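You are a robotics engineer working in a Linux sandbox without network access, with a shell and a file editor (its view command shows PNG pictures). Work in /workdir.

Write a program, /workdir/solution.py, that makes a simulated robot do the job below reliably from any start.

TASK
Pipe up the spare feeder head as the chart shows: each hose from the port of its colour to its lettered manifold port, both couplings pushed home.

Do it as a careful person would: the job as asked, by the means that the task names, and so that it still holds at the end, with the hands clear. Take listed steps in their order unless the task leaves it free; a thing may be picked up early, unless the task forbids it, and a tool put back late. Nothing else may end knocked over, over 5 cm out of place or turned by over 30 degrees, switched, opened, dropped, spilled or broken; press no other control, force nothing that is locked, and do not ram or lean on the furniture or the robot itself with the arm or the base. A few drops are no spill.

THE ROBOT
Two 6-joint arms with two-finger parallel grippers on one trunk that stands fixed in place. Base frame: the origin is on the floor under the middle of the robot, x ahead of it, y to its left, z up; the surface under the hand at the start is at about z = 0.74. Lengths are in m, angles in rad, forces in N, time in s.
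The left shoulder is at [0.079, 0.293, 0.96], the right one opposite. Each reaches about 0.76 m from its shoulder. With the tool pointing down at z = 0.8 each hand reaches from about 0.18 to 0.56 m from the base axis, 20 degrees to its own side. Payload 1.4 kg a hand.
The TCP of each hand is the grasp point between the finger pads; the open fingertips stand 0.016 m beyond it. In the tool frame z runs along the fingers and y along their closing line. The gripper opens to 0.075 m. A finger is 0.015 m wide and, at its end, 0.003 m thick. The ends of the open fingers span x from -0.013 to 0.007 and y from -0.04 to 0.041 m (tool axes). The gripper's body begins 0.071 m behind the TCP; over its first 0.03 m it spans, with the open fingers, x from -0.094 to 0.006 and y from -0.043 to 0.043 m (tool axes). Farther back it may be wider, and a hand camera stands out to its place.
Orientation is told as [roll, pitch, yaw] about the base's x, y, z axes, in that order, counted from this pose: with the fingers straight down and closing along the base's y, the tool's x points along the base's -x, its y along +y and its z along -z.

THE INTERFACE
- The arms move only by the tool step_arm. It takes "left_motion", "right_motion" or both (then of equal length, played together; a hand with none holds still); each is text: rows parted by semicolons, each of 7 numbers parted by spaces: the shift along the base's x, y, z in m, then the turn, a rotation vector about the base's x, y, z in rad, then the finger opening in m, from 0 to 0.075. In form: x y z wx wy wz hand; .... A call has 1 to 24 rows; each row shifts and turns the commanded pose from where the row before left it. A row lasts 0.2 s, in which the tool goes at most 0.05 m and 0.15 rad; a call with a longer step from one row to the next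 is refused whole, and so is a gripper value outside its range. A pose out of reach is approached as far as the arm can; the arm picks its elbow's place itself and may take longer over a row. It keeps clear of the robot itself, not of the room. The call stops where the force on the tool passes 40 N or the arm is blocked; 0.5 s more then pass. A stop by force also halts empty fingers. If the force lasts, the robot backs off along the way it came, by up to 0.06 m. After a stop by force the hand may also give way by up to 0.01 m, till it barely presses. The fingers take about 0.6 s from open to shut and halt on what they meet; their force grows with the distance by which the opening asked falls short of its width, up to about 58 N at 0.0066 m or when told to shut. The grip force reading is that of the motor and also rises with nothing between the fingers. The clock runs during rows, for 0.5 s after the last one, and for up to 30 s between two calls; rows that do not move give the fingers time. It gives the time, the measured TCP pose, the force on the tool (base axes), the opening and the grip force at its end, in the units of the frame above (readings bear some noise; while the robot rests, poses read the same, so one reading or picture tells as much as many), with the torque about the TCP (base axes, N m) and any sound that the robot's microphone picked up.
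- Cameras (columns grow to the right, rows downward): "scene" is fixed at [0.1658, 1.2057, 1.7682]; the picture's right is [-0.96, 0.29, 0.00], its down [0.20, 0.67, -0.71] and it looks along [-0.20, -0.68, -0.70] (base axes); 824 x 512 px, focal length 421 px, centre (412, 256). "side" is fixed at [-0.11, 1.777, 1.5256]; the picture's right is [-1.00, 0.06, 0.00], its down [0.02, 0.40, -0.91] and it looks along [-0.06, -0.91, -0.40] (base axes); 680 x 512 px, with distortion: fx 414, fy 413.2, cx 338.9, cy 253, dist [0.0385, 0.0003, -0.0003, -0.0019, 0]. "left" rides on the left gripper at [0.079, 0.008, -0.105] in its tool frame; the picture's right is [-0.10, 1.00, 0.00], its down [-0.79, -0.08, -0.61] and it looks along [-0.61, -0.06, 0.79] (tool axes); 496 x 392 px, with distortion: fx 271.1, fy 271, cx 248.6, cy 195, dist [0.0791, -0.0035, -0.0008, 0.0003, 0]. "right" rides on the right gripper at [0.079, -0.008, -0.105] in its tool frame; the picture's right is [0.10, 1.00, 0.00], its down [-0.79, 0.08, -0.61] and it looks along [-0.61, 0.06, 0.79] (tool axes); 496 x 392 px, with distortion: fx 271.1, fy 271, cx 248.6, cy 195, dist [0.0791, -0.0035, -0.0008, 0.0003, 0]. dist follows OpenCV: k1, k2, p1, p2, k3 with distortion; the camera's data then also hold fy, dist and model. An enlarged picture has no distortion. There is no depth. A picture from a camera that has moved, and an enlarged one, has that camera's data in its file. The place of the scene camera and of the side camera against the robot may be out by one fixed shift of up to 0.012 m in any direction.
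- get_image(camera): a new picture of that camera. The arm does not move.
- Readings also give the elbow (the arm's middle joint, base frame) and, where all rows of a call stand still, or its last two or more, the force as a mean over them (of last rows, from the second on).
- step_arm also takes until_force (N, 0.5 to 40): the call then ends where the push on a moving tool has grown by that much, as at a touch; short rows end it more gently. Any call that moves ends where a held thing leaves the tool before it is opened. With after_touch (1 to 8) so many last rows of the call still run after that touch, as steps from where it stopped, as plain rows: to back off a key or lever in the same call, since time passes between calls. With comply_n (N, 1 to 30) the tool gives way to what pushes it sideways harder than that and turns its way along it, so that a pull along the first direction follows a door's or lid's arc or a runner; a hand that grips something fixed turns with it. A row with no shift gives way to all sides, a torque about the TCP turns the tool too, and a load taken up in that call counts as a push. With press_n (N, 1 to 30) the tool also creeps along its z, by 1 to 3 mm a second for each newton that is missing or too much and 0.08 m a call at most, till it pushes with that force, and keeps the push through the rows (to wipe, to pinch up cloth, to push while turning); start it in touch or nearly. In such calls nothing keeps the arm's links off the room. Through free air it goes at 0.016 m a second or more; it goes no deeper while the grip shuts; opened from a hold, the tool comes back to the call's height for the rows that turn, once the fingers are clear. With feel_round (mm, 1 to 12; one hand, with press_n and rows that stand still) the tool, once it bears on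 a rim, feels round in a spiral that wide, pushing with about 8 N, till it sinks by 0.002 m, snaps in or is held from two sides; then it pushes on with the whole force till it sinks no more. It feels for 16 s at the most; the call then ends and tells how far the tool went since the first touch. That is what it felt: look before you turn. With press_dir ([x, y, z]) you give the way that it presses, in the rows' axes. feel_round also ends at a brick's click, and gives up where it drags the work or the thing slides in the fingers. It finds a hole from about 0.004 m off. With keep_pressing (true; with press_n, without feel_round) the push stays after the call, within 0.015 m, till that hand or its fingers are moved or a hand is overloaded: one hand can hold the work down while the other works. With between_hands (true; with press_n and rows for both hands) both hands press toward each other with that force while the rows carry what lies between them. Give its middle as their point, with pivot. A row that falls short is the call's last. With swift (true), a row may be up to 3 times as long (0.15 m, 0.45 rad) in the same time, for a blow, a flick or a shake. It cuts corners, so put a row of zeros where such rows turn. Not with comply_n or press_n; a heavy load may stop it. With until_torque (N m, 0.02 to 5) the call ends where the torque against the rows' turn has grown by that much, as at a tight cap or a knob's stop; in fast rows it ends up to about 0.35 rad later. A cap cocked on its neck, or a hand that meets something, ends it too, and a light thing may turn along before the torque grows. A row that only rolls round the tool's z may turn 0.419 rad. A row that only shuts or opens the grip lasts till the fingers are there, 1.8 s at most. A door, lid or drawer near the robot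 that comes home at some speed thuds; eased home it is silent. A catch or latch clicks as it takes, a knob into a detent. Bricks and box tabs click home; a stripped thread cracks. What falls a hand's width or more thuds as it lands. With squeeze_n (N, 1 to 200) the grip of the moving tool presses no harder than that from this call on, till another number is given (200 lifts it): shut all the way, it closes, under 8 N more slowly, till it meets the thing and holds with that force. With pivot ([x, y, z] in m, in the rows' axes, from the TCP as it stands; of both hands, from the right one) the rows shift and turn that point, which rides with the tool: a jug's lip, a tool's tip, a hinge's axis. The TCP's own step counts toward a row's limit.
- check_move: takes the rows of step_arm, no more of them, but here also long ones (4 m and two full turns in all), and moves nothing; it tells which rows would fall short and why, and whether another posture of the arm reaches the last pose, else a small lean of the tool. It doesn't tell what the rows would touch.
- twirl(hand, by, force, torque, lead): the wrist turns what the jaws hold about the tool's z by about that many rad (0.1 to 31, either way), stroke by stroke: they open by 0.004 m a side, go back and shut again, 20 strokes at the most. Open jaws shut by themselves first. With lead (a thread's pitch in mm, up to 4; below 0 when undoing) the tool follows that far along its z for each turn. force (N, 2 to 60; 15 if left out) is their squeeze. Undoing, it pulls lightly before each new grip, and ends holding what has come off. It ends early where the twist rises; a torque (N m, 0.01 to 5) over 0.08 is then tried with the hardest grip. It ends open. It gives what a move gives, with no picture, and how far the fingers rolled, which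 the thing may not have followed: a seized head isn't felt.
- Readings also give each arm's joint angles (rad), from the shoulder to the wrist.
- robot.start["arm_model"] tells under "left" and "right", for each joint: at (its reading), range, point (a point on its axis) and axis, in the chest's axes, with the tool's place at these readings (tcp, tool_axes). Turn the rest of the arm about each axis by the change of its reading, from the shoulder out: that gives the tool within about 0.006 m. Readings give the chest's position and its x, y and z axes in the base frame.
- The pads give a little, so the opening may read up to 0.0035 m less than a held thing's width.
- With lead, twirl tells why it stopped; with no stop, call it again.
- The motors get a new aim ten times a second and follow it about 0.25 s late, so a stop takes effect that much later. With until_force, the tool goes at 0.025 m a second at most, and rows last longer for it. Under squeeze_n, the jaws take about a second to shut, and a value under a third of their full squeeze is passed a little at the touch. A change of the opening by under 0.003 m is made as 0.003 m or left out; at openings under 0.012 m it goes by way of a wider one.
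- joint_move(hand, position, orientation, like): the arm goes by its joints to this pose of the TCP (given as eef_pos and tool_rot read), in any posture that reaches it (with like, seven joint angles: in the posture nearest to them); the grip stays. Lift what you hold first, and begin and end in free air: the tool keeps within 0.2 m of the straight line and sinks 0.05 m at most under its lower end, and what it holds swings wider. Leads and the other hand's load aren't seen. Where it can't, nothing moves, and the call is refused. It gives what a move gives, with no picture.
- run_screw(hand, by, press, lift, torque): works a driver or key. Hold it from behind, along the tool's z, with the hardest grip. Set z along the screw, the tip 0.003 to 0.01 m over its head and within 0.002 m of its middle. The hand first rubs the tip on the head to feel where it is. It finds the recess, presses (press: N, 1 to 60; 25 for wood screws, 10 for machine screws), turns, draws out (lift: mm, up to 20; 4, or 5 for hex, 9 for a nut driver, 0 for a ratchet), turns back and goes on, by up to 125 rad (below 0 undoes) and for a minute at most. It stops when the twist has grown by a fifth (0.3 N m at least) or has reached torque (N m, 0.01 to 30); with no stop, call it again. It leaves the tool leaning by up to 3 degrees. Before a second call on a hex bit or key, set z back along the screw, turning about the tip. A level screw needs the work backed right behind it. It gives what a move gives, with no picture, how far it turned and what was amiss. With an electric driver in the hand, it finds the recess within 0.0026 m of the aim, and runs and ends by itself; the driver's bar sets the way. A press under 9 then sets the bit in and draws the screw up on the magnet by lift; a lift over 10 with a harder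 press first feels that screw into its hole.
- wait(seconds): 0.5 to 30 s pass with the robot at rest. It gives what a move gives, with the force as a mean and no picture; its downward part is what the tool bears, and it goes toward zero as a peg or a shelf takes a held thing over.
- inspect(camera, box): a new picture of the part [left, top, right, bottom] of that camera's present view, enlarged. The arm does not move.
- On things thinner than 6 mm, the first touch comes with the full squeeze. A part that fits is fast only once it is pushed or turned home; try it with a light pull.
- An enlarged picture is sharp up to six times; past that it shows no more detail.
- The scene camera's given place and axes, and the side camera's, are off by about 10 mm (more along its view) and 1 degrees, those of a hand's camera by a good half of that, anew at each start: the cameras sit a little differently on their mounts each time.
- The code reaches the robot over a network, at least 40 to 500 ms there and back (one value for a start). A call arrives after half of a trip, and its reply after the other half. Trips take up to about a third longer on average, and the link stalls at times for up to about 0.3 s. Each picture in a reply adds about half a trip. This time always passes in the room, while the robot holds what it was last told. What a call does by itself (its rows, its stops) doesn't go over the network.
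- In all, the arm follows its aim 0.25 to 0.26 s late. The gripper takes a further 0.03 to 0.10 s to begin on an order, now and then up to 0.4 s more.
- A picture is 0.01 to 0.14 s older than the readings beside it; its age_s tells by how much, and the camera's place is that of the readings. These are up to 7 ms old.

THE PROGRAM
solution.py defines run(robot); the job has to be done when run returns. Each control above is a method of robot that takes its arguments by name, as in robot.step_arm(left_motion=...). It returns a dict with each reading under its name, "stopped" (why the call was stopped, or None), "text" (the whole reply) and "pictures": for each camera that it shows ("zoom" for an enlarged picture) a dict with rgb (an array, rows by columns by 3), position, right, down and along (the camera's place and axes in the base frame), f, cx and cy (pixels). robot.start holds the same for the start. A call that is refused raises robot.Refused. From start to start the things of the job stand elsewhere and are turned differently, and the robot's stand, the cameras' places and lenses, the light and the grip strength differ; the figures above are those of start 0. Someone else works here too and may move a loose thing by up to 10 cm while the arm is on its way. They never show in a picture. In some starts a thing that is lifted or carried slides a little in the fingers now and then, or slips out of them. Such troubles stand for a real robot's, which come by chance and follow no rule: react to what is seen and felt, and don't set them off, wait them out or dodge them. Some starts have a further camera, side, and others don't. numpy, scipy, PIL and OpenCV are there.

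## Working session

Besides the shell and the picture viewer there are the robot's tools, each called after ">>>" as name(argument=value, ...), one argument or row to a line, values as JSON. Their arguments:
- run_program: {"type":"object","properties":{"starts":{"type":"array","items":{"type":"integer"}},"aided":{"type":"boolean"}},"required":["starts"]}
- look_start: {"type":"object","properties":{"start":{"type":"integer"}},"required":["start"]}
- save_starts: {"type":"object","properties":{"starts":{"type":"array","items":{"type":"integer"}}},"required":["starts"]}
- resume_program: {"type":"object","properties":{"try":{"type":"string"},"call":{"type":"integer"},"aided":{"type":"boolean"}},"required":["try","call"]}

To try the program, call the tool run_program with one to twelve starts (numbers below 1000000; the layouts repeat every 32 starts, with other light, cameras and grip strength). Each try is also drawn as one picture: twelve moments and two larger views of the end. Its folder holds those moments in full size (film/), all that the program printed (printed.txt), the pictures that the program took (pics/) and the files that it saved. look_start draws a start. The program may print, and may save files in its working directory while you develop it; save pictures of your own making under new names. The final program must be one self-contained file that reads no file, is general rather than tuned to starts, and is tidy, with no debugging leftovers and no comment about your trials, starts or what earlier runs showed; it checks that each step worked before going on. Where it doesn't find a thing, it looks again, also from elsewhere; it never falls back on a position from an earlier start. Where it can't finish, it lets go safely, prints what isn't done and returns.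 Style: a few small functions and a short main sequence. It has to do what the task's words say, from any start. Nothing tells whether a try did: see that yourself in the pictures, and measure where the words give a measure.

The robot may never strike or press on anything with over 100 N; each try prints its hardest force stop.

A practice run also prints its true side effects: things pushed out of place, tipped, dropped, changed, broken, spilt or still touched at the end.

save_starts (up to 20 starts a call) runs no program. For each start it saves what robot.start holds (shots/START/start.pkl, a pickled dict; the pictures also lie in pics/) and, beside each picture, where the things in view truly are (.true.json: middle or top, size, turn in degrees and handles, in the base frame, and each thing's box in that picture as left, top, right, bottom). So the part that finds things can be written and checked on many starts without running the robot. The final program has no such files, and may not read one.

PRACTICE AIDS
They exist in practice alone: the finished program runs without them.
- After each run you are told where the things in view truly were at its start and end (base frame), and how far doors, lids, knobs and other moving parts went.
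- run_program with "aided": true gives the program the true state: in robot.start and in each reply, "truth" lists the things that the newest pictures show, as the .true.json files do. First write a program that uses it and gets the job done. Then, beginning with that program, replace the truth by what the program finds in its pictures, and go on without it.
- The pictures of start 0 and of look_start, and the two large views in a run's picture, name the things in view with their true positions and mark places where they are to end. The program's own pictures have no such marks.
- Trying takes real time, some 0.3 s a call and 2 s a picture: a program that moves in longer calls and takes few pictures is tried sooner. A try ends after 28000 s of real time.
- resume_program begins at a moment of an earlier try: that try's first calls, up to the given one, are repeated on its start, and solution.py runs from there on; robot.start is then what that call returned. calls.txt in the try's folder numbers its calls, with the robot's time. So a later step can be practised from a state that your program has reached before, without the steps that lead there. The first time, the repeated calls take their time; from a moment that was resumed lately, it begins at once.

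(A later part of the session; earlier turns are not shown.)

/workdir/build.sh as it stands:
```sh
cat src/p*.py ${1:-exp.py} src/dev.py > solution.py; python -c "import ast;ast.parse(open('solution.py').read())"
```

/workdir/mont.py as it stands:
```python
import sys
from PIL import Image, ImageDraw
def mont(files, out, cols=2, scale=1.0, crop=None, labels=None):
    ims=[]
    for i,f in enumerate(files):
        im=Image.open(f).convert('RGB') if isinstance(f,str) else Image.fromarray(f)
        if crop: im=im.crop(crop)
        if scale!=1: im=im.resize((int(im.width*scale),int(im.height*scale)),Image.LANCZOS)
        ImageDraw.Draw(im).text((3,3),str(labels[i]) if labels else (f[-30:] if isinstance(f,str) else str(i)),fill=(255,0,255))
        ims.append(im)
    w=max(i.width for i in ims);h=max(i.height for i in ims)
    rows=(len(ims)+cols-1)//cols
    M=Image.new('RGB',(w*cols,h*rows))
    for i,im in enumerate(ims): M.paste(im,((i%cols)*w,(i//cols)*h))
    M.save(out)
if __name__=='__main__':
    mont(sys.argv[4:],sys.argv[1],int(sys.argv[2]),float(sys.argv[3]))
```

```bash
cd /workdir && cat src/p5_grasp.py src/p6_job.py src/dev.py
```

```text
# ---------------------------------------------------------------- choosing where and how to take hold

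# A place to take hold of: its pose, with x toward the coupling's tip, how far behind the shoulder it is, and the end.
Site = namedtuple("Site", "pose behind end")
Grasp = namedtuple("Grasp", "cost arm site tool plugs")
GRIP_BEHIND, PLUG_TILT, NEAR_END = 0.0245, 30, 0.08


def sites_of(end):
    sites = [Site(end.coupling @ frame(-AHEAD * GRIP_BEHIND), GRIP_BEHIND, end)]
    for i in range(3, min(len(end.hose) - 2, 45), 3):
        pose = frame(end.hose[i], about(UP, heading(end.hose[i - 2] - end.hose[i + 2])))
        sites.append(Site(pose, BODY + FERRULE + 0.006 * i, end))
    return sites


def radius_and_opening(site):
    return (HALF_WIDTH, 0.034) if site.behind < BODY else (HOSE_RADIUS, 0.024)


def tool_on(radius, yaw=0, tilt=PLUG_TILT, lean=0):
    """The tool's pose in a site's frame, with the lowest corner of the shut fingertips on the bench."""
    depth = (radius - (radius + 0.003) * abs(np.sin(np.radians(lean)))) / np.cos(np.radians(lean))
    return (frame(axes=about(AHEAD, lean)) @ frame(-np.multiply.outer(depth, UP), hand_axes(yaw, tilt))
            @ frame([-0.0065, 0, -0.015]))


HOLD = frame(-AHEAD * GRIP_BEHIND) @ tool_on(HALF_WIDTH)


def hand_points(width):
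    """Points on the fingers, the gripper's body and the camera, in tool axes."""
    tips, roots = np.split(finger_corners(width), 2, axis=1)
    return np.vstack([np.linspace(tips, roots, 8).reshape(-1, 3),
                      combinations(np.linspace(-0.094, 0.006, 5), np.linspace(-0.06, 0.06, 6), [-0.06, -0.1]),
                      CAMERA + combinations(*[[-0.025, 0, 0.025]] * 3)])


def clearance(bench, tools, width):
    """How far the hand stays from the head and from tall things, at each of these poses."""
    points = place(tools, hand_points(width))
    local = place(np.linalg.inv(bench.head), points)
    gaps = [np.maximum(low - local, local - high).max(axis=-1) for low, high in bench.boxes]
    gaps.append(np.where(bench.at(bench.tall, points) > 0.5, points[..., 2] - BENCH - 0.085, 1))
    gaps.append(np.where(hand_points(width)[:, 2] < -0.05, points[..., 2] - BENCH - 0.012, 1))
    return np.min(gaps, axis=(0, -1))


def clutter_beside(bench, poses, radius, width):
    """How much lies where the fingers come down on both sides of these poses."""
    sides = np.outer([-1, 1], np.linspace(radius + 0.005, width / 2 + 0.004, 4)).ravel()
    return bench.at(bench.clutter, place(poses, combinations(np.linspace(-0.006, 0.014, 5), sides, [0]))).mean(axis=-1)


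def best_grasp(bench, arms, sites, failed):
    """The best way to take hold at one of these sites; best of all is one with which the first arm can plug."""
    yaw, tilt, lean = combinations([0, 180], [0, 15, PLUG_TILT, 38], [-24, -12, 0, 12, 24]).T
    grasps = []
    for site in sites:
        radius, width = radius_and_opening(site)
        tools = site.pose @ tool_on(radius, yaw, tilt, lean)
        room = clearance(bench, tools, width)
        costs = (2.5 * clutter_beside(bench, site.pose, radius, width) + (lean / 24) ** 2 * 0.003 / radius
                 + 0.002 * abs(tilt - 20) + 0.2 * (yaw > 0) + np.clip(1 - room / 0.012, 0, 1) * 0.6
                 + 4 * site.behind + 0.6 * (site.behind > NEAR_END)
                 + 0.8 * sum(np.linalg.norm(site.pose[:3, 3] - spot) < 0.015 for spot in failed))
        for arm in arms:
            plugs = (arm.side == "left") & (site.behind < BODY) & (yaw == 0) & (tilt == PLUG_TILT) & (abs(lean) < 20)
            grasps += [Grasp(costs[i] + 1.0 * (not plugs[i]), arm, site, tools[i], plugs[i])
                       for i in np.flatnonzero((room > 0.002) & arm.reaches(tools))]
    return min(grasps, key=lambda grasp: grasp.cost, default=None)


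def best_spot(bench, grasp, plugger, port, anchor):
    """The tool's pose for laying down what it holds, clear and near the port; anchor is where the hose is plugged."""
    site, near = grasp.site, grasp.site.behind <= NEAR_END
    x, y, yaw = combinations(np.arange(-0.2, 0.0, 0.025), np.arange(-0.39, 0.38, 0.025), [-30, 0, 30]).T
    points = place(bench.head, np.c_[x, y, np.full_like(x, site.pose[2, 3] - bench.head[2, 3])])
    poses = frame(points, about(UP, yaw + (0 if near else heading(site.pose[:, 0]))))
    tools = poses @ np.linalg.inv(site.pose) @ grasp.tool
    couplings = frame(points * [1, 1, 0] + UP * (BENCH + HALF_WIDTH), about(UP, yaw * near)) @ frame(AHEAD * min(site.behind, 0.22))
    costs = (np.linalg.norm(couplings[:, :3, 3] - port + AHEAD * 0.09, axis=1) + 0.001 * abs(yaw)
             + 0.6 * np.linalg.norm(points - site.pose[:3, 3], axis=1)
             + 2 * bench.at(bench.clutter, place(couplings, combinations(np.linspace(-0.05, 0.01, 9), np.linspace(-0.025, 0.025, 9), [0]))).mean(axis=1)
             + 1.0 * ~(plugger if near else grasp.arm).reaches(couplings @ HOLD)
             + 1.0 * (clearance(bench, couplings @ HOLD, 0.034) < 0.015)
             + 1.0 * (np.linalg.norm(points - site.pose[:3, 3], axis=1) < 0.04))
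    able = grasp.arm.reaches(tools) & (clearance(bench, tools, 0.034) > 0.008) & (points[:, 0] > 0.27)
    if anchor is not None:
        able &= np.linalg.norm(points - anchor, axis=1) < HOSE_LENGTH - 0.08 - site.behind
    return tools[np.where(able, costs, np.inf).argmin()] if able.any() else grasp.tool


def way_round(head, grasp, goal):
    """Stops from a grasp to over a goal that take the hose out the way it lies, and keep it off the head."""
    start, end = (seen_from(head, pose[:3, 3]) for pose in (grasp.tool, goal))
    back = -grasp.site.end.coupling[:3, 0]
    lane = np.clip(start[1] + start[0] * back[1] / max(-back[0], 0.1), -0.33, 0.29) if start[0] > 0 else start[1]
    stops = [(start[0], start[1], 0.1 if start[0] > -0.04 else 0.06, grasp.tool)]
    if start[0] > 0:
        stops.append((min(start[0], 0.07), lane, 0.1, grasp.tool))
    if start[0] > 0 or abs(end[1] - lane) > 0.12:
        stops += [(-0.16, lane, 0.07, goal), (-0.16, end[1], 0.07, goal)]
    stops.append((end[0], end[1], 0.06, goal))
    return [frame(place(head, stop[:3]), stop[3][:3, :3]) for stop in stops]


# ---------------------------------------------------------------- pushing a coupling home

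STIFFNESS = np.array([300, 300, 300, 14, 14, 14])
FLEX = 0.00027


def give(arm, force, point):
    """The shift and turn of the aim that makes the soft joints press with this force at this point."""
    pose, pivots, axes = arm.chain(arm.joints)
    torques = (np.cross(point - pivots, force) * axes).sum(axis=1)
    return change(pose, arm.chain(arm.joints + torques / STIFFNESS)[0])


def push_home(arm, port, hold):
    """Push the held coupling, whose tip is at the port or in it, until it snaps in; then ease off."""
    def tip():
        return place(arm.pose @ np.linalg.inv(hold), AHEAD * STEM)

    def go(*aims):
        nonlocal aim
        rows = [row for old, new in zip((aim, *aims), aims) for row in rows_for(new - old, 0.012)]
        aim = aims[-1] if arm.play(rows) else change(start, arm.read)

    inward, start, aim = np.r_[port[:3, 0], 0, 0, 0], arm.read, np.zeros(6)
    first = depth = seen_from(port, tip())[0]
    force, lead, trim, snapped = 0, 0.0, np.zeros(6), False
    for _ in range(22):
        lead = max(lead, depth + 0.002 - first)
        trim[2] += 0.00025 * np.clip(arm.force[2], -4, 4)
        steady, peak = (lead * inward + trim + give(arm, push * inward[:3], tip()) for push in (min(force, 15), force))
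        go(*([peak, peak + 0.001 * inward, peak + 0.002 * inward, steady] if force > 15 else [steady]))
        before, depth = depth, seen_from(port, tip())[0] - FLEX * min(force, 15)
        snapped = "snap" in str(arm.reply.get("heard"))
        dbg('push', force, 'tip', (seen_from(port, tip()) * 1000).round(1), 'depth %.1f' % (depth * 1000), arm.force, arm.reply['stopped'], snapped, tru())
        if snapped or force > 30 or (force > 10 and depth < 0.003):
            break
        force += (depth - before < 0.001) * (3 if force < 15 else 4)
    go((depth - first) * inward)
    dbg('eased', arm.force, tru())
    return snapped


def grip(arm, squeeze):
    """Shut the fingers; the width of what they hold."""
    arm.set_grip(0.0, squeeze_n=squeeze)
    return arm.width


def let_go(arm):
    arm.set_grip(max(arm.width + 0.016, 0.024))
    arm.move(shifted(arm.pose, UP * 0.07), pace=0.025)


# ---------------------------------------------------------------- the job

class Job:
    # Places to look at, in the head's frame, for each arm.
    SURVEY = {"left": [(0.16, 0), (0.14, 0.34), (-0.04, 0.36), (-0.11, 0.08), (-0.11, -0.16)],
              "right": [(-0.06, -0.37), (0.14, -0.37)]}

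    def __init__(self, arms):
        self.arms, self.plugger = arms, arms[0]
        self.last_seen, self.failed, self.done = {}, [], set()

    def prepare(self):
        """Calibrate on the head, read the chart and the ports' colours, and look over the bench."""
        calibration = Calibration(self.arms)
        for arm in self.arms:
            calibration.sight_fingertips(self.use(arm))
            if arm is self.plugger:
                calibration.find_head(arm)
            calibration.sight_ports(arm)
        self.head, self.bench = calibration.head, Bench(calibration.head)
        self.survey(self.arms[1])
        lettered, coloured = read_chart(self.use(self.plugger), self.head), calibration.coloured_ports()
        self.pairs = {colour: (coloured[colour], lettered[colour]) for colour in lettered}
        self.survey(self.plugger)

    def survey(self, arm):
        for x, y in self.SURVEY[arm.side]:
            self.overlook(arm, place(self.head, [x, y, -PORT_HEIGHT]))
            for colour in [*HUES, "white"]:
                self.note(colour, self.bench.ends(colour))

    def note(self, colour, ends):
        if len(ends) >= len(self.last_seen.get(colour, [0])):
            self.last_seen[colour] = [middle(end.coupling) for end in ends]
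        return ends

    def use(self, arm):
        """Get the other arm out of this one's way."""
        self.arms[arm is self.arms[0]].park()
        return arm

    def port(self, index):
        return self.head @ frame(LEFT * PORT_Y[index])

    def overlook(self, arm, point):
        yaw = 0.6 * heading(point - arm.points[0])
        poses = np.array([view_of(point, distance, yaw, tilt) for tilt in (0, 8, 16, 24, 32) for distance in (0.36, 0.32, 0.28)])
        arm.grip = 0.0
        self.use(arm).travel(poses[arm.reaches(poses).argmax()])
        self.bench.see(arm.look())

    def find(self, colour):
        """The best grasp on a loose end of this hose: looks where it was last, then everywhere."""
        places = [(arm, place(self.head, [x, y, -PORT_HEIGHT])) for arm in self.arms for x, y in self.SURVEY[arm.side]]
        if self.last_seen.get(colour):
            point = np.mean(self.last_seen[colour], axis=0)
            places.sort(key=lambda entry: np.linalg.norm(entry[1] - point))
            places.insert(0, (self.arms[int(np.linalg.norm((point - self.plugger.points[0])[:2]) > 0.62 and point[1] < 0)], point))
        for arm, point in places:
            self.overlook(arm, point)
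            ends = self.bench.ends(colour)
            grasp = best_grasp(self.bench, self.arms, [site for end in ends for site in sites_of(end)], self.failed)
            dbg('find', colour, arm.side, point, len(ends), desc(grasp))
            if grasp:
                self.last_seen[colour] = [middle(end.coupling) for end in ends]
                return grasp
        return None

    def close_in(self, colour, grasp):
        """Look at the site from just over it, and choose the grasp anew from there."""
        arm, site = self.use(grasp.arm), grasp.site
        arm.grip = radius_and_opening(site)[1]
        arm.travel(frame(site.pose[:3, 3], grasp.tool[:3, :3]) @ frame([0, 0, -0.12]))
        self.bench.see(arm.look())
        if site.behind < BODY:
            sites = [sites_of(end)[0] for end in self.bench.ends(colour)]
            sites = [new for new in sites if np.linalg.norm(change(new.pose, site.pose)[:3]) < 0.03]
        else:
            pose = self.bench.hose_near(colour, site.pose)
            sites = [] if pose is None else [site._replace(pose=pose)]
        return best_grasp(self.bench, [arm], sites, self.failed)

    def pick(self, grasp):
        """Take hold; False if the fingers find nothing."""
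        arm = grasp.arm
        arm.travel(shifted(grasp.tool, UP * 0.1), shifted(grasp.tool, UP * 0.025))
        arm.move(shifted(grasp.tool, UP * -0.002), pace=0.01)
        dbg('down', (change(grasp.tool, arm.pose) * [1000, 1000, 1000, 57, 57, 57]).round(1), arm.force, arm.reply['stopped'])
        if grip(arm, 200 if grasp.site.behind < BODY else 25) > 0.002:
            return True
        let_go(arm)
        return False

    def carry(self, grasp, goal):
        arm = grasp.arm
        return arm.move(shifted(arm.pose, UP * 0.03), *arm.route(*way_round(self.head, grasp, goal)), goal, pace=0.03)

    def lay_down(self, grasp, index, anchor):
        """Put what is held where it can be taken for plugging into this port."""
        arm = grasp.arm
        spot = best_spot(self.bench, grasp, self.plugger, self.port(index)[:3, 3], anchor)
        dbg('spot', spot[:3, 3], heading(spot[:, 1]) - 90)
        if self.carry(grasp._replace(tool=arm.pose), shifted(spot, UP * 0.002)) or arm.width < 0.002:
            return let_go(arm)
        arm.travel(shifted(grasp.tool, UP * 0.05), grasp.tool)
        let_go(arm)

    def sight(self, port, hold):
        """From before the port: its pose and the tool's in the coupling's frame, or None for a hold that won't do."""
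        arm = self.plugger
        shot = arm.zoom(place(port, -AHEAD * 0.045), 60)
        coupling, fit = fit_edges(shot, shot.tool @ np.linalg.inv(hold), HELD_EDGES, [3, 0.7, 2, 1, 6, 1])
        seen, ring_fit = fit_edges(shot, port, PORT_EDGES, [0, 2, 2, 0, 0, 0])
        hold = np.linalg.inv(coupling) @ shot.tool
        off = change(HOLD, hold)
        dbg('sight', 'fit %.2f ring %.2f' % (fit, ring_fit), 'hold', (off * [1000, 1000, 1000, 57, 57, 57]).round(1), 'port', (change(port, seen)[:3] * 1000).round(1), tru())
        good = fit > 0.55 and abs(off[0]) < 0.009 and off[2] < 0.007 and -0.3 < off[4] < 0.16
        return (seen if ring_fit > 0.6 else port, hold) if good else None

    def plug(self, grasp, index):
        """Carry the held coupling to a port and push it home."""
        arm, port, hold = self.plugger, self.port(index), HOLD

        def before(gap, rise=0.0):
            return port @ frame([-gap, 0, rise]) @ hold
        if not self.carry(grasp, before(0.06)):
            return False
        for rise in (0, -0.0015, 0.0015, 0, -0.003, 0.003):
            seen = arm.move(before(0.046), pace=0.008) and arm.width > 0.012 and self.sight(self.port(index), hold)
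            if not seen:
                return False
            port, hold = seen
            arm.move(before(STEM + 0.008, rise), pace=0.008)
            arm.move(before(STEM + 0.003, rise), pace=0.003)
            dbg('at', (seen_from(port, place(arm.pose @ np.linalg.inv(hold), AHEAD * STEM)) * 1000).round(1), tru())
            if push_home(arm, port, hold):
                let_go(arm)
                return True
            arm.move(before(0.06), pace=0.008)
        return False

    def gap(self, colour, index):
        """How far a coupling of this colour stands out of this port; None if there is none."""
        arm, port = self.use(self.plugger), self.port(index)
        arm.grip = 0.0
        arm.travel(view_of(place(port, -AHEAD * 0.01), 0.2, 0, 0))
        shot = arm.zoom(place(port, -AHEAD * 0.01), 60)
        dbg('gap', colour, index, tru())
        return 0.0

    def step(self, colour):
        """Take one loose end of a hose, and plug it in or bring it nearer to that."""
        grasp = self.find(colour)
        if grasp is None:
            raise Failure("no loose end of the %s hose can be found and reached" % colour)
        self.failed.append(grasp.site.pose[:3, 3])
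        grasp = self.close_in(colour, grasp)
        dbg('close', desc(grasp))
        if grasp is None or not self.pick(grasp):
            return
        arm, start = grasp.arm, grasp.site.pose[:3, 3]
        dbg('picked', arm.width, tru(colour))
        side = 1 if seen_from(self.head, grasp.site.end.hose.mean(axis=0))[1] > -0.1 else -1
        index = max(set(self.pairs[colour]) - self.done, key=lambda i: side * PORT_Y[i])
        anchor = next((place(self.port(i), -AHEAD * (BODY + FERRULE)) for i in self.done & set(self.pairs[colour])), None)
        others = [point for point in self.last_seen[colour] if np.linalg.norm(point - middle(grasp.site.end.coupling)) > 0.02]
        if grasp.plugs and 0.013 < arm.width < 0.018 and self.plug(grasp, index):
            self.done.add(index)
            self.gap(colour, index)
            away = (others or [start])[0] - self.port(index)[:3, 3]
            self.last_seen[colour] = [(self.port(index)[:3, 3] + away * min(1, 0.26 / np.linalg.norm(away))) * [1, 1, 0] + UP * BENCH]
            return
        if arm.width > 0.002:
            self.lay_down(grasp, index, anchor)
        self.last_seen[colour] = [arm.pose[:3, 3] * [1, 1, 0] + UP * BENCH + AHEAD * min(grasp.site.behind, 0.2)]

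    def connect(self, colour):
        self.failed = []
        for _ in range(10):
            if set(self.pairs[colour]) <= self.done:
                return True
            self.step(colour)
        return set(self.pairs[colour]) <= self.done


def run(robot):
    arms = [Arm(robot, "left"), Arm(robot, "right")]
    job = Job(arms)
    job.prepare()
    for colour in sorted(job.pairs, key=lambda colour: np.ptp(PORT_Y[list(job.pairs[colour])])):
        try:
            if not job.connect(colour):
                print("Not done: the %s hose." % colour)
        except Failure as failure:
            print("Not done:", failure)
    for arm in arms:
        arm.park()


# ================= DEV ONLY
import pickle as _pk, time as _tm, traceback as _tb, os as _os
np.set_printoptions(precision=4, suppress=True, linewidth=200)
_LOG = []
_LAST = {}
def dbg(*a):
    with open('dbg.txt', 'a') as f: print('[%d]' % len(_LOG), *a, file=f)
def _unpack(y):
    x = dict(y); x['pictures'] = {c: {**p, 'rgb': cv2.imdecode(np.frombuffer(p['png'], np.uint8), 1)} for c, p in y.get('pictures', {}).items()}
    return x
def _pack(x):
    y = dict(x); y['pictures'] = {c: {**{a: b for a, b in p.items() if a != 'rgb'}, 'png': cv2.imencode('.png', np.ascontiguousarray(p['rgb']))[1].tobytes()} for c, p in x.get('pictures', {}).items()}
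    return y
class _Rec:
    def __init__(s, r):
        s._r = r; s.start = r.start; s.Refused = r.Refused; s.old = []
        if r.start.get('time', 1) > 0.01:
            name, n = open('/workdir/replay.txt').read().split()
            st, L = _pk.load(open('/workdir/runs/%s/log.pkl' % name, 'rb'))
            s.start = _unpack(st); s.old = L[:int(n)]
            dbg('replay', name, n, r.start.get('time'), s.old[-1][2].get('time'))
        _LAST.update(s.start)
    def __getattr__(s, n):
        def call(**k):
            if len(_LOG) < len(s.old):
                e = s.old[len(_LOG)]
                if e[0] != n: raise RuntimeError('replay diverged at %d: %s vs %s' % (len(_LOG) + 1, e[0], n))
                if e[1] != k: dbg('replay args differ')
                _LOG.append(e); x = _unpack(e[2])
            else:
                x = getattr(s._r, n)(**k); _LOG.append((n, k, _pack(x)))
            _LAST.update(x); return x
        return call
_run = run
def run(robot):
    r = _Rec(robot); t = _tm.time(); c = _tm.process_time()
    try: _run(r)
    except Exception: dbg(_tb.format_exc()); print(_tb.format_exc()[-600:])
    finally:
        _pk.dump((_pack(r.start), _LOG), open('log.pkl', 'wb'))
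        dbg('real %.0f cpu %.0f' % (_tm.time() - t, _tm.process_time() - c))
def desc(g):
    if g is None: return None
    l = np.linalg.inv(g.site.pose) @ g.tool
    return '%s cost %.2f s %.3f at %s hd %.0f z %s plugs %s' % (g.arm.side, g.cost, g.site.behind, g.site.pose[:2, 3].round(3), heading(g.site.pose[:, 0]), l[:3, 2].round(2), g.plugs)
def tru(colour=None):
    T = [t for t in _LAST.get('truth') or [] if 'coupling' in t['name']]
    return [(t['centre'], t['yaw'] + 90, t['tilt']) for t in T if colour and colour in t['name']] or ''
```

```bash
cd /workdir; cat lg.py; cat rp.py; sh build.sh; cat replay.txt
```

```text
import pickle,glob,json,types,numpy as np,cv2
from mont import mont
np.set_printoptions(precision=4,suppress=True,linewidth=200)
def full(d):
    d=str(d)
    g=glob.glob(f'runs/{d}')or glob.glob(f'runs/{d}_*'); return g[0]
def load(d):
    d=full(d)
    st,L=pickle.load(open(f'{d}/log.pkl','rb'))
    if 'pictures' not in st:
        F=sorted([f for f in glob.glob(f'{d}/pics/*.png') if not f.split('/')[-1].startswith('000')],key=lambda f:int(f.split('/')[-1].split('_')[0]));i=0
        for n,k,r in L:
            for c,p in r['pictures'].items(): p['file']=F[i];i+=1
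    return st,L
def img(p): return cv2.imread(p['file'])[...,::-1].copy() if 'file' in p else cv2.imdecode(np.frombuffer(p['png'],np.uint8),1)
def pics(d,lo=0,hi=10**6):
    return [(i+1,p) for i,(n,k,r) in enumerate(load(d)[1]) for p in r['pictures'].values() if lo<=i+1<=hi]
def show(d,lo=0,hi=10**6,cols=4,scale=1,only=None,out='v/a.png'):
    P=[p for p in pics(d,lo,hi) if only is None or p[0] in only];mont([img(f) for i,f in P],out,cols,scale,labels=[i for i,f in P])
def shots(d,G,cal=None):
    "yield (call number, Shot, reply) ; G = namespace with Arm, Shot"
    st,L=load(d);rb=types.SimpleNamespace(start=st);A={h:G['Arm'](rb,h) for h in ('left','right')}
    if cal:
        for a,(o,m) in zip(A.values(),cal): a.offsets,a.mount=o,m
    for i,(n,k,r) in enumerate(L):
        if 'left_eef_pos' in r:
            for a in A.values(): a.take(r)
        for p in r['pictures'].values():
            if k.get('camera') in A:
                s=G['Shot'](A[k['camera']],{**p,'rgb':img(p)});s.width=A[k['camera']].width
                yield i+1,s,r
if __name__=='__main__':
    import sys
    a=sys.argv
    show(a[1],int(a[2]),int(a[3]),int(a[4]) if len(a)>4 else 4,float(a[5]) if len(a)>5 else 0.8)
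"""offline replay: runs solution code against a log; keeps all Shots by call number"""
import pickle,numpy as np,cv2,glob,os,sys
from lg import full
from mont import mont
np.set_printoptions(precision=4,suppress=True,linewidth=200)
class End(BaseException): pass
def replay(d,upto=None,src=None,quiet=True):
    d=full(d);st,L=pickle.load(open(d+'/log.pkl','rb'))
    code=open(src or d+'/solution.py').read()
    code=code[:code.index('# ================= DEV ONLY')]
    G={};log=[];last={}
    def un(y):
        x=dict(y);x['pictures']={c:{**p,'rgb':cv2.imdecode(np.frombuffer(p['png'],np.uint8),1)} for c,p in y.get('pictures',{}).items()};return x
    class R:
        start=un(st)
        class Refused(Exception): pass
        def __getattr__(s,n):
            def call(**k):
                if len(log)>=(upto or len(L)): raise End()
                e=L[len(log)]
                if e[0]!=n: print('diverged',len(log)+1,e[0],n); raise End()
                log.append(e);x=un(e[2]);last.update(x);return x
            return call
    import pickle as _pk
    G.update(dbg=(lambda *a:None) if quiet else (lambda *a:print('[%d]'%len(log),*a)),_LAST=last,_LOG=log,_pk=_pk)
    exec(compile(code,d+'/solution.py','exec'),G)
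    S={};keep={}
    for cname in ('Calibration','Job'):
        if cname in G:
            def wrap(cname=cname,old=G[cname].__init__):
                def init(s,*a,**k): keep[cname]=s;old(s,*a,**k)
                return init
            G[cname].__init__=wrap()
    old=G['Shot'].__init__
    def init(s,*a,**k): old(s,*a,**k);S[len(log)]=s;s.truth=log[-1][2].get('truth');s.width=s.arm.width
    G['Shot'].__init__=init
    try: G['run'](R())
    except End: pass
    except Exception as e: print('replay exception',repr(e))
    G['Shot'].__init__=old
    return G,S,keep,L
020_start14 77
```

>>> run_program(
  starts=[0],
  aided=true,
)

```text
start 0: the program ran to its end; ended at 1354 s after 624 calls; force stops 3, the hardest at 40 N; side effects: none; picture: runs/024_start0/film.png
truly, at the start (base frame, m): green hose middle [0.326, 0.572, 0.744]; green coupling middle [0.452, 0.591, 0.748], turned -95.0 degrees; green coupling middle [0.447, 0.531, 0.748], turned -95.0 degrees; red hose middle [0.51, 0.415, 0.744]; red coupling middle [0.629, 0.417, 0.748], turned -92.0 degrees; red coupling middle [0.628, 0.357, 0.748], turned -92.0 degrees; blue hose middle [0.667, 0.249, 0.744]; blue coupling middle [0.695, 0.124, 0.748], turned 179.0 degrees; blue coupling middle [0.635, 0.125, 0.748], turned 179.0 degrees; yellow hose middle [0.525, -0.094, 0.747]; yellow coupling middle [0.64, -0.045, 0.748], turned -123.0 degrees; yellow coupling middle [0.607, -0.096, 0.749], turned -123.0 degrees; white hose middle [0.567, -0.11, 0.752]; white coupling middle [0.68, -0.112, 0.748], turned -106.0 degrees; white coupling middle [0.663, -0.17, 0.748], turned -106.0 degrees; end cone middle [0.483, -0.605, 0.751], turned -90.0 degrees
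truly, at the end (base frame, m): green hose middle [0.354, 0.039, 0.762]; green coupling middle [0.388, -0.027, 0.749], turned -102.0 degrees; green coupling middle [0.466, -0.012, 0.78], turned -91.0 degrees; red hose middle [0.341, 0.166, 0.773]; red coupling middle [0.467, 0.262, 0.78], turned -89.0 degrees; red coupling middle [0.355, 0.021, 0.754], turned -6.0 degrees; blue hose middle [0.368, 0.062, 0.786]; blue coupling middle [0.467, -0.057, 0.78], turned -91.0 degrees; blue coupling middle [0.467, 0.172, 0.78], turned -89.0 degrees; yellow hose middle [0.359, 0.194, 0.765]; yellow coupling middle [0.421, 0.294, 0.751], turned -13.0 degrees; yellow coupling middle [0.466, 0.218, 0.779], turned -90.0 degrees; white hose middle [0.237, 0.267, 0.63]; white coupling middle [0.353, 0.278, 0.759], turned 55.0 degrees; white coupling middle [0.262, 0.284, 0.429], turned -157.0 degrees; jogger pad middle [0.323, 0.685, 0.751], turned 0.0 degrees
Not done: the yellow hose.
Not done: the white hose.
Not done: the red hose.
```

```bash
cd /workdir; wc runs/024_start0/dbg.txt; grep -v -e "cand" -e " push " -e sighting runs/024_start0/dbg.txt | cut -c1-200 | head -120
```

```text
  608  7422 39124 runs/024_start0/dbg.txt
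[41] chart {'red': array([137.2128,  74.    ]), 'yellow': array([182.814,  75.   ]), 'green': array([315.9118,  79.    ]), 'blue': array([227.7143,  76.    ])} False
[53] find green left [0.4388 0.5577 0.748 ] 2 left cost 0.12 s 0.025 at [0.432 0.589] hd -6 z [ 0.5   0.   -0.87] plugs True
[55] close left cost 0.92 s 0.025 at [0.428 0.59 ] hd -8 z [ 0.5  -0.   -0.87] plugs True
[57] down [ 0.7  0.3  0.8 -0.2 -0.  -0.1] [-1.  -0.5  7.6] None
[58] picked 0.016 [([0.454, 0.597, 0.749], -6.0, 90), ([0.447, 0.531, 0.748], -5.0, 90)]
[62] sight fit 0.62 ring 0.76 hold [ 2.3 -0.4 -0.1  0.1 -0.9  0.5] port [0.  0.5 0.1] 
[64] at [-3.2 -0.4 -0.1] 
[75] eased [-2.1  0.6  5.3] 
[79] gap green 6 
[81] find green left [0.45   0.3341 0.74  ] 0 None
[83] find green left [0.359  0.2463 0.7399] 1 left cost 1.02 s 0.025 at [0.43  0.073] hd 30 z [ 0.5  -0.18 -0.85] plugs True
[85] close None
[87] find green left [0.4387 0.0779 0.748 ] 0 None
[89] find green left [0.3569 0.0063 0.7399] 0 None
[91] find green left [0.359  0.2463 0.7399] 1 left cost 1.45 s 0.054 at [0.401 0.061] hd 12 z [ 0.5  -0.   -0.87] plugs False
[93] close left cost 2.04 s 0.054 at [0.402 0.057] hd 17 z [ 0.5  -0.   -0.87] plugs False
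[95] down [ 6.5 -0.2  4.8  0.4 -2.   0.3] [-4.  -1.1 13.7] None
[96] picked 0.0055 [([0.466, 0.083, 0.778], -1.0, 97), ([0.454, 0.082, 0.749], 25.0, 92)]
[96] spot [0.34   0.0014 0.7562] 0.0
[101] find green left [ 0.3898 -0.0011  0.74  ] 1 left cost 0.12 s 0.025 at [ 0.376 -0.039] hd -42 z [ 0.5   0.   -0.87] plugs True
[103] close left cost 0.92 s 0.025 at [ 0.376 -0.04 ] hd -40 z [ 0.5  -0.   -0.87] plugs True
[105] down [-0.   0.6  1.6 -0.3 -0.1 -0.1] [-4.9  4.9 14.7] None
[106] picked 0.0162 [([0.465, 0.083, 0.78], -1.0, 90), ([0.395, -0.04, 0.749], -39.0, 90)]
[109] sight fit 0.65 ring 0.78 hold [ 6.4  0.  -0.8  0.2 -0.5 -0.4] port [-0.  -0.4  1.2] 
[111] at [-3.3  0.1  0.1] 
[124] eased [-0.2 -0.2  3.1] 
[128] gap green 8 
[131] find yellow right [ 0.6055 -0.0845  0.748 ] 2 None
[133] find yellow right [ 0.6051 -0.2059  0.7399] 2 right cost 2.78 s 0.025 at [ 0.582 -0.1  ] hd -36 z [-0.    0.41 -0.91] plugs False
[135] close right cost 3.20 s 0.025 at [ 0.582 -0.098] hd -34 z [ 0.    0.41 -0.91] plugs False
[137] down [-0.1  1.5  0.4  0.4  0.1 -0. ] [ 1.7 -0.1  3.9] None
[138] picked 0.0168 [([0.64, -0.045, 0.748], -33.0, 90), ([0.607, -0.096, 0.749], -34.0, 90)]
[138] spot [0.3501 0.1969 0.7582] 0.0
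[146] find yellow left [0.3759 0.1961 0.74  ] 2 left cost 0.17 s 0.025 at [ 0.37  -0.022] hd -86 z [ 0.5  -0.   -0.87] plugs True
[148] close None
[150] find yellow left [0.3548 0.0211 0.748 ] 2 left cost 0.15 s 0.025 at [0.331 0.082] hd -35 z [ 0.5   0.   -0.87] plugs True
[152] close left cost 1.00 s 0.025 at [0.331 0.082] hd -36 z [ 0.5   0.   -0.87] plugs True
[154] down [-0.8 -0.1  1.1  0.2  0.5 -0.1] [-8.   6.1 24.8] None
[155] picked 0.016 [([0.386, -0.029, 0.749], -85.0, 90), ([0.353, 0.081, 0.749], -35.0, 90)]
[159] sight fit 0.59 ring 0.59 hold [ 3.9 -0.4 -0.5  0.9 -0.6 -0.3] port [ 0.   3.5 -0.8] 
[161] at [-4.7 -1.  -1.7] 
[168] eased [-0.2 -5.4 -1. ] 
[171] sight fit 0.64 ring 0.73 hold [ 3.9 -0.7 -0.6  1.  -0.5 -0.3] port [ 0.   3.6 -0.8] 
[173] at [-5.  -1.5 -3. ] 
[181] eased [-0.7 -5.7 -0.8] 
[184] sight fit 0.64 ring 0.72 hold [ 3.7 -0.2 -0.3  1.1 -0.2  0. ] port [ 0.   3.7 -0.8] 
[186] at [-5.5 -1.   0. ] 
[194] eased [-2.5 -5.  -0.8] 
[197] sight fit 0.63 ring 0.73 hold [ 4.  -0.6 -0.8  1.1 -0.7 -0.1] port [ 0.   4.1 -0.9] 
[199] at [-4.9 -0.3 -1.7] 
[206] eased [-2.6 -5.2 -0.6] 
[209] sight fit 0.64 ring 0.74 hold [ 3.9 -0.5 -0.6  1.2 -0.7  0.1] port [ 0.   3.7 -1. ] 
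[211] at [-4.4 -0.3 -4.2] 
[218] eased [-1.9 -4.5 -1. ] 
[221] sight fit 0.61 ring 0.72 hold [ 3.5 -0.2 -0.1  0.9 -0.3  0.1] port [ 0.   3.4 -0.9] 
[223] at [-5.2 -0.1  2.7] 
[236] eased [-1.1 -4.  -3.2] 
[240] gap yellow 3 
[242] find yellow left [ 0.3742 -0.0299  0.74  ] 1 left cost 0.75 s 0.025 at [0.38  0.005] hd -61 z [ 0.5   0.   -0.87] plugs True
[244] close None
[246] find yellow left [ 0.3847 -0.0039  0.748 ] 0 None
[248] find yellow left [0.3569 0.0063 0.7399] 1 left cost 0.12 s 0.025 at [0.405 0.035] hd 16 z [ 0.5  -0.   -0.87] plugs True
[250] close left cost 0.92 s 0.025 at [0.41  0.033] hd 21 z [ 0.5   0.   -0.87] plugs True
[252] down [ 0.1  0.8  1.1  0.2 -0.2  0.2] [-2.8  1.4  9. ] None
[253] picked 0.016 [([0.43, 0.041, 0.752], 200.0, 103), ([0.466, 0.218, 0.78], -1.0, 90)]
[257] sight fit 0.63 ring 0.76 hold [ 8.1 -0.4 -0.6  0.7 12.5  0.6] port [ 0.   2.1 -1.7] 
[257] spot [0.3678 0.3262 0.7562] 0.0
[262] find yellow left [0.3925 0.329  0.74  ] 1 left cost 0.73 s 0.025 at [0.421 0.249] hd 60 z [ 0.5  -0.18 -0.85] plugs True
[264] close None
[266] find yellow left [0.4264 0.2585 0.748 ] 1 left cost 1.04 s 0.025 at [0.421 0.254] hd 58 z [ 0.5  -0.18 -0.85] plugs True
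[268] close left cost 1.66 s 0.025 at [0.437 0.275] hd 57 z [ 0.5  -0.35 -0.79] plugs False
[270] down [-0.8  1.1  2.1  0.9 -0.1 -0.3] [-17.1  -0.4  33.2] None
[271] picked 0.0149 [([0.426, 0.272, 0.763], 82.0, 80), ([0.466, 0.218, 0.779], -1.0, 92)]
[271] spot [0.3678 0.3312 0.7593] 0.0
[276] find yellow left [0.3987 0.3257 0.74  ] 1 left cost 1.00 s 0.025 at [0.433 0.263] hd 58 z [ 0.5  -0.18 -0.85] plugs True
[278] close None
[280] find yellow left [0.4387 0.2722 0.748 ] 1 left cost 1.39 s 0.025 at [0.434 0.264] hd 59 z [ 0.5  -0.18 -0.85] plugs True
[282] close None
[284] find yellow left [0.4394 0.273  0.748 ] 1 left cost 1.92 s 0.072 at [0.421 0.219] hd 71 z [ 0.26 -0.2  -0.94] plugs False
[286] close left cost 1.48 s 0.072 at [0.397 0.227] hd 31 z [ 0.5  -0.   -0.87] plugs False
[288] down [ 3.   0.9  3.6  0.5 -0.6 -0.1] [-6.7 -0.4 24.6] None
[294] find white right [ 0.6758 -0.2603  0.748 ] 0 None
[296] find white right [ 0.6051 -0.2059  0.7399] 0 None
[298] find white right [ 0.4051 -0.2042  0.7399] 1 None
[301] find white left [0.3569 0.0063 0.7399] 0 None
[303] find white left [0.6283 0.1639 0.7399] 0 None
[305] find white left [0.359  0.2463 0.7399] 1 left cost 0.46 s 0.025 at [0.328 0.147] hd -47 z [ 0.5  -0.   -0.87] plugs True
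[307] close None
[309] find white left [0.3353 0.1393 0.748 ] 1 left cost 1.19 s 0.025 at [0.328 0.145] hd -39 z [ 0.5   0.   -0.87] plugs True
[311] close None
[313] find white left [0.3357 0.1387 0.748 ] 1 left cost 1.61 s 0.072 at [0.293 0.179] hd -39 z [ 0.26 -0.   -0.97] plugs False
[315] close left cost 2.30 s 0.072 at [0.293 0.179] hd -29 z [ 0.5  -0.   -0.87] plugs False
[317] down [-1.2  0.1 -0.1  0.1  0.2 -0.1] [-10.    5.5  34.1] None
[318] picked 0.005 [([0.354, 0.153, 0.753], 129.0, 102), ([0.28, 0.212, 0.434], 262.0, 6)]
[318] spot [0.2923 0.2768 0.7562] 1.4210854715202004e-14
[323] find white left [0.3637 0.2784 0.74  ] 1 left cost 1.01 s 0.025 at [0.29  0.205] hd -63 z [ 0.5   0.   -0.87] plugs True
[325] close left cost 1.13 s 0.025 at [0.298 0.191] hd -62 z [ 0.5  -0.   -0.87] plugs True
[327] down [ 7.9 -7.9  3.4 -2.1 -1.5 -0.9] [-1.1  1.  14.1] None
[328] picked 0.016 [([0.315, 0.193, 0.751], 204.0, 73), ([0.268, 0.264, 0.471], 223.0, 8)]
[331] sight fit 0.40 ring 0.88 hold [  2.2  -0.1  -1.6   0.  -10.8   0.6] port [ 0.   0.4 -1.5] 
[331] spot [0.3423 0.2764 0.7562] 0.0
[336] find white left [0.3675 0.2762 0.74  ] 1 left cost 0.12 s 0.025 at [0.329 0.272] hd -11 z [ 0.5   0.   -0.87] plugs True
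[338] close left cost 0.12 s 0.025 at [0.345 0.27 ] hd -11 z [ 0.5   0.   -0.87] plugs True
[340] down [ 0.7  0.1  0.1 -0.  -0.2 -0.2] [-9.8 -0.3 28.3] None
[341] picked 0.0162 [([0.351, 0.277, 0.759], 136.0, 112), ([0.263, 0.292, 0.428], -74.0, 6)]
[344] sight fit 0.31 ring 0.50 hold [-2.1 -0.1 -7.6 -0.1 -5.8  0.5] port [ 0.   0.3 -0.7] 
[344] spot [0.3428 0.3264 0.7562] 0.0
[349] find white left [0.3696 0.3262 0.74  ] 1 left cost 0.12 s 0.025 at [0.328 0.327] hd -0 z [ 0.5   0.   -0.87] plugs True
[351] close left cost 0.12 s 0.025 at [0.345 0.328] hd -1 z [ 0.5  -0.   -0.87] plugs True
[353] down [-0.5 -0.2  0.2  0.   0.1 -0.2] [-11.1  -2.2  26. ] None
[354] picked 0.0265 [([0.35, 0.335, 0.759], 151.0, 112), ([0.259, 0.331, 0.429], -60.0, 6)]
[354] spot [0.3423 0.2764 0.7562] 0.0
[359] find white left [0.3665 0.28   0.74  ] 1 left cost 0.92 s 0.025 at [0.327 0.283] hd 7 z [ 0.5   0.   -0.87] plugs True
[361] close left cost 0.12 s 0.025 at [0.344 0.283] hd 10 z [ 0.5  -0.   -0.87] plugs True
[363] down [ 0.4  0.6  0.   0.2 -0.1  0.3] [-11.   -2.9  28.7] None
[364] picked 0.0162 [([0.35, 0.287, 0.759], 156.0, 113), ([0.261, 0.274, 0.429], -60.0, 6)]
[367] sight fit 0.32 ring 0.64 hold [ -2.2   2.6  -8.9  -0.4 -10.5  -2.2] port [ 0.   1.6 -1. ] 
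[367] spot [0.3428 0.3264 0.7562] 0.0
[372] find white left [0.3696 0.3262 0.74  ] 1 left cost 0.92 s 0.025 at [0.328 0.325] hd -0 z [ 0.5   0.   -0.87] plugs True
[374] close left cost 0.12 s 0.025 at [0.345 0.324] hd -1 z [ 0.5   0.   -0.87] plugs True
```

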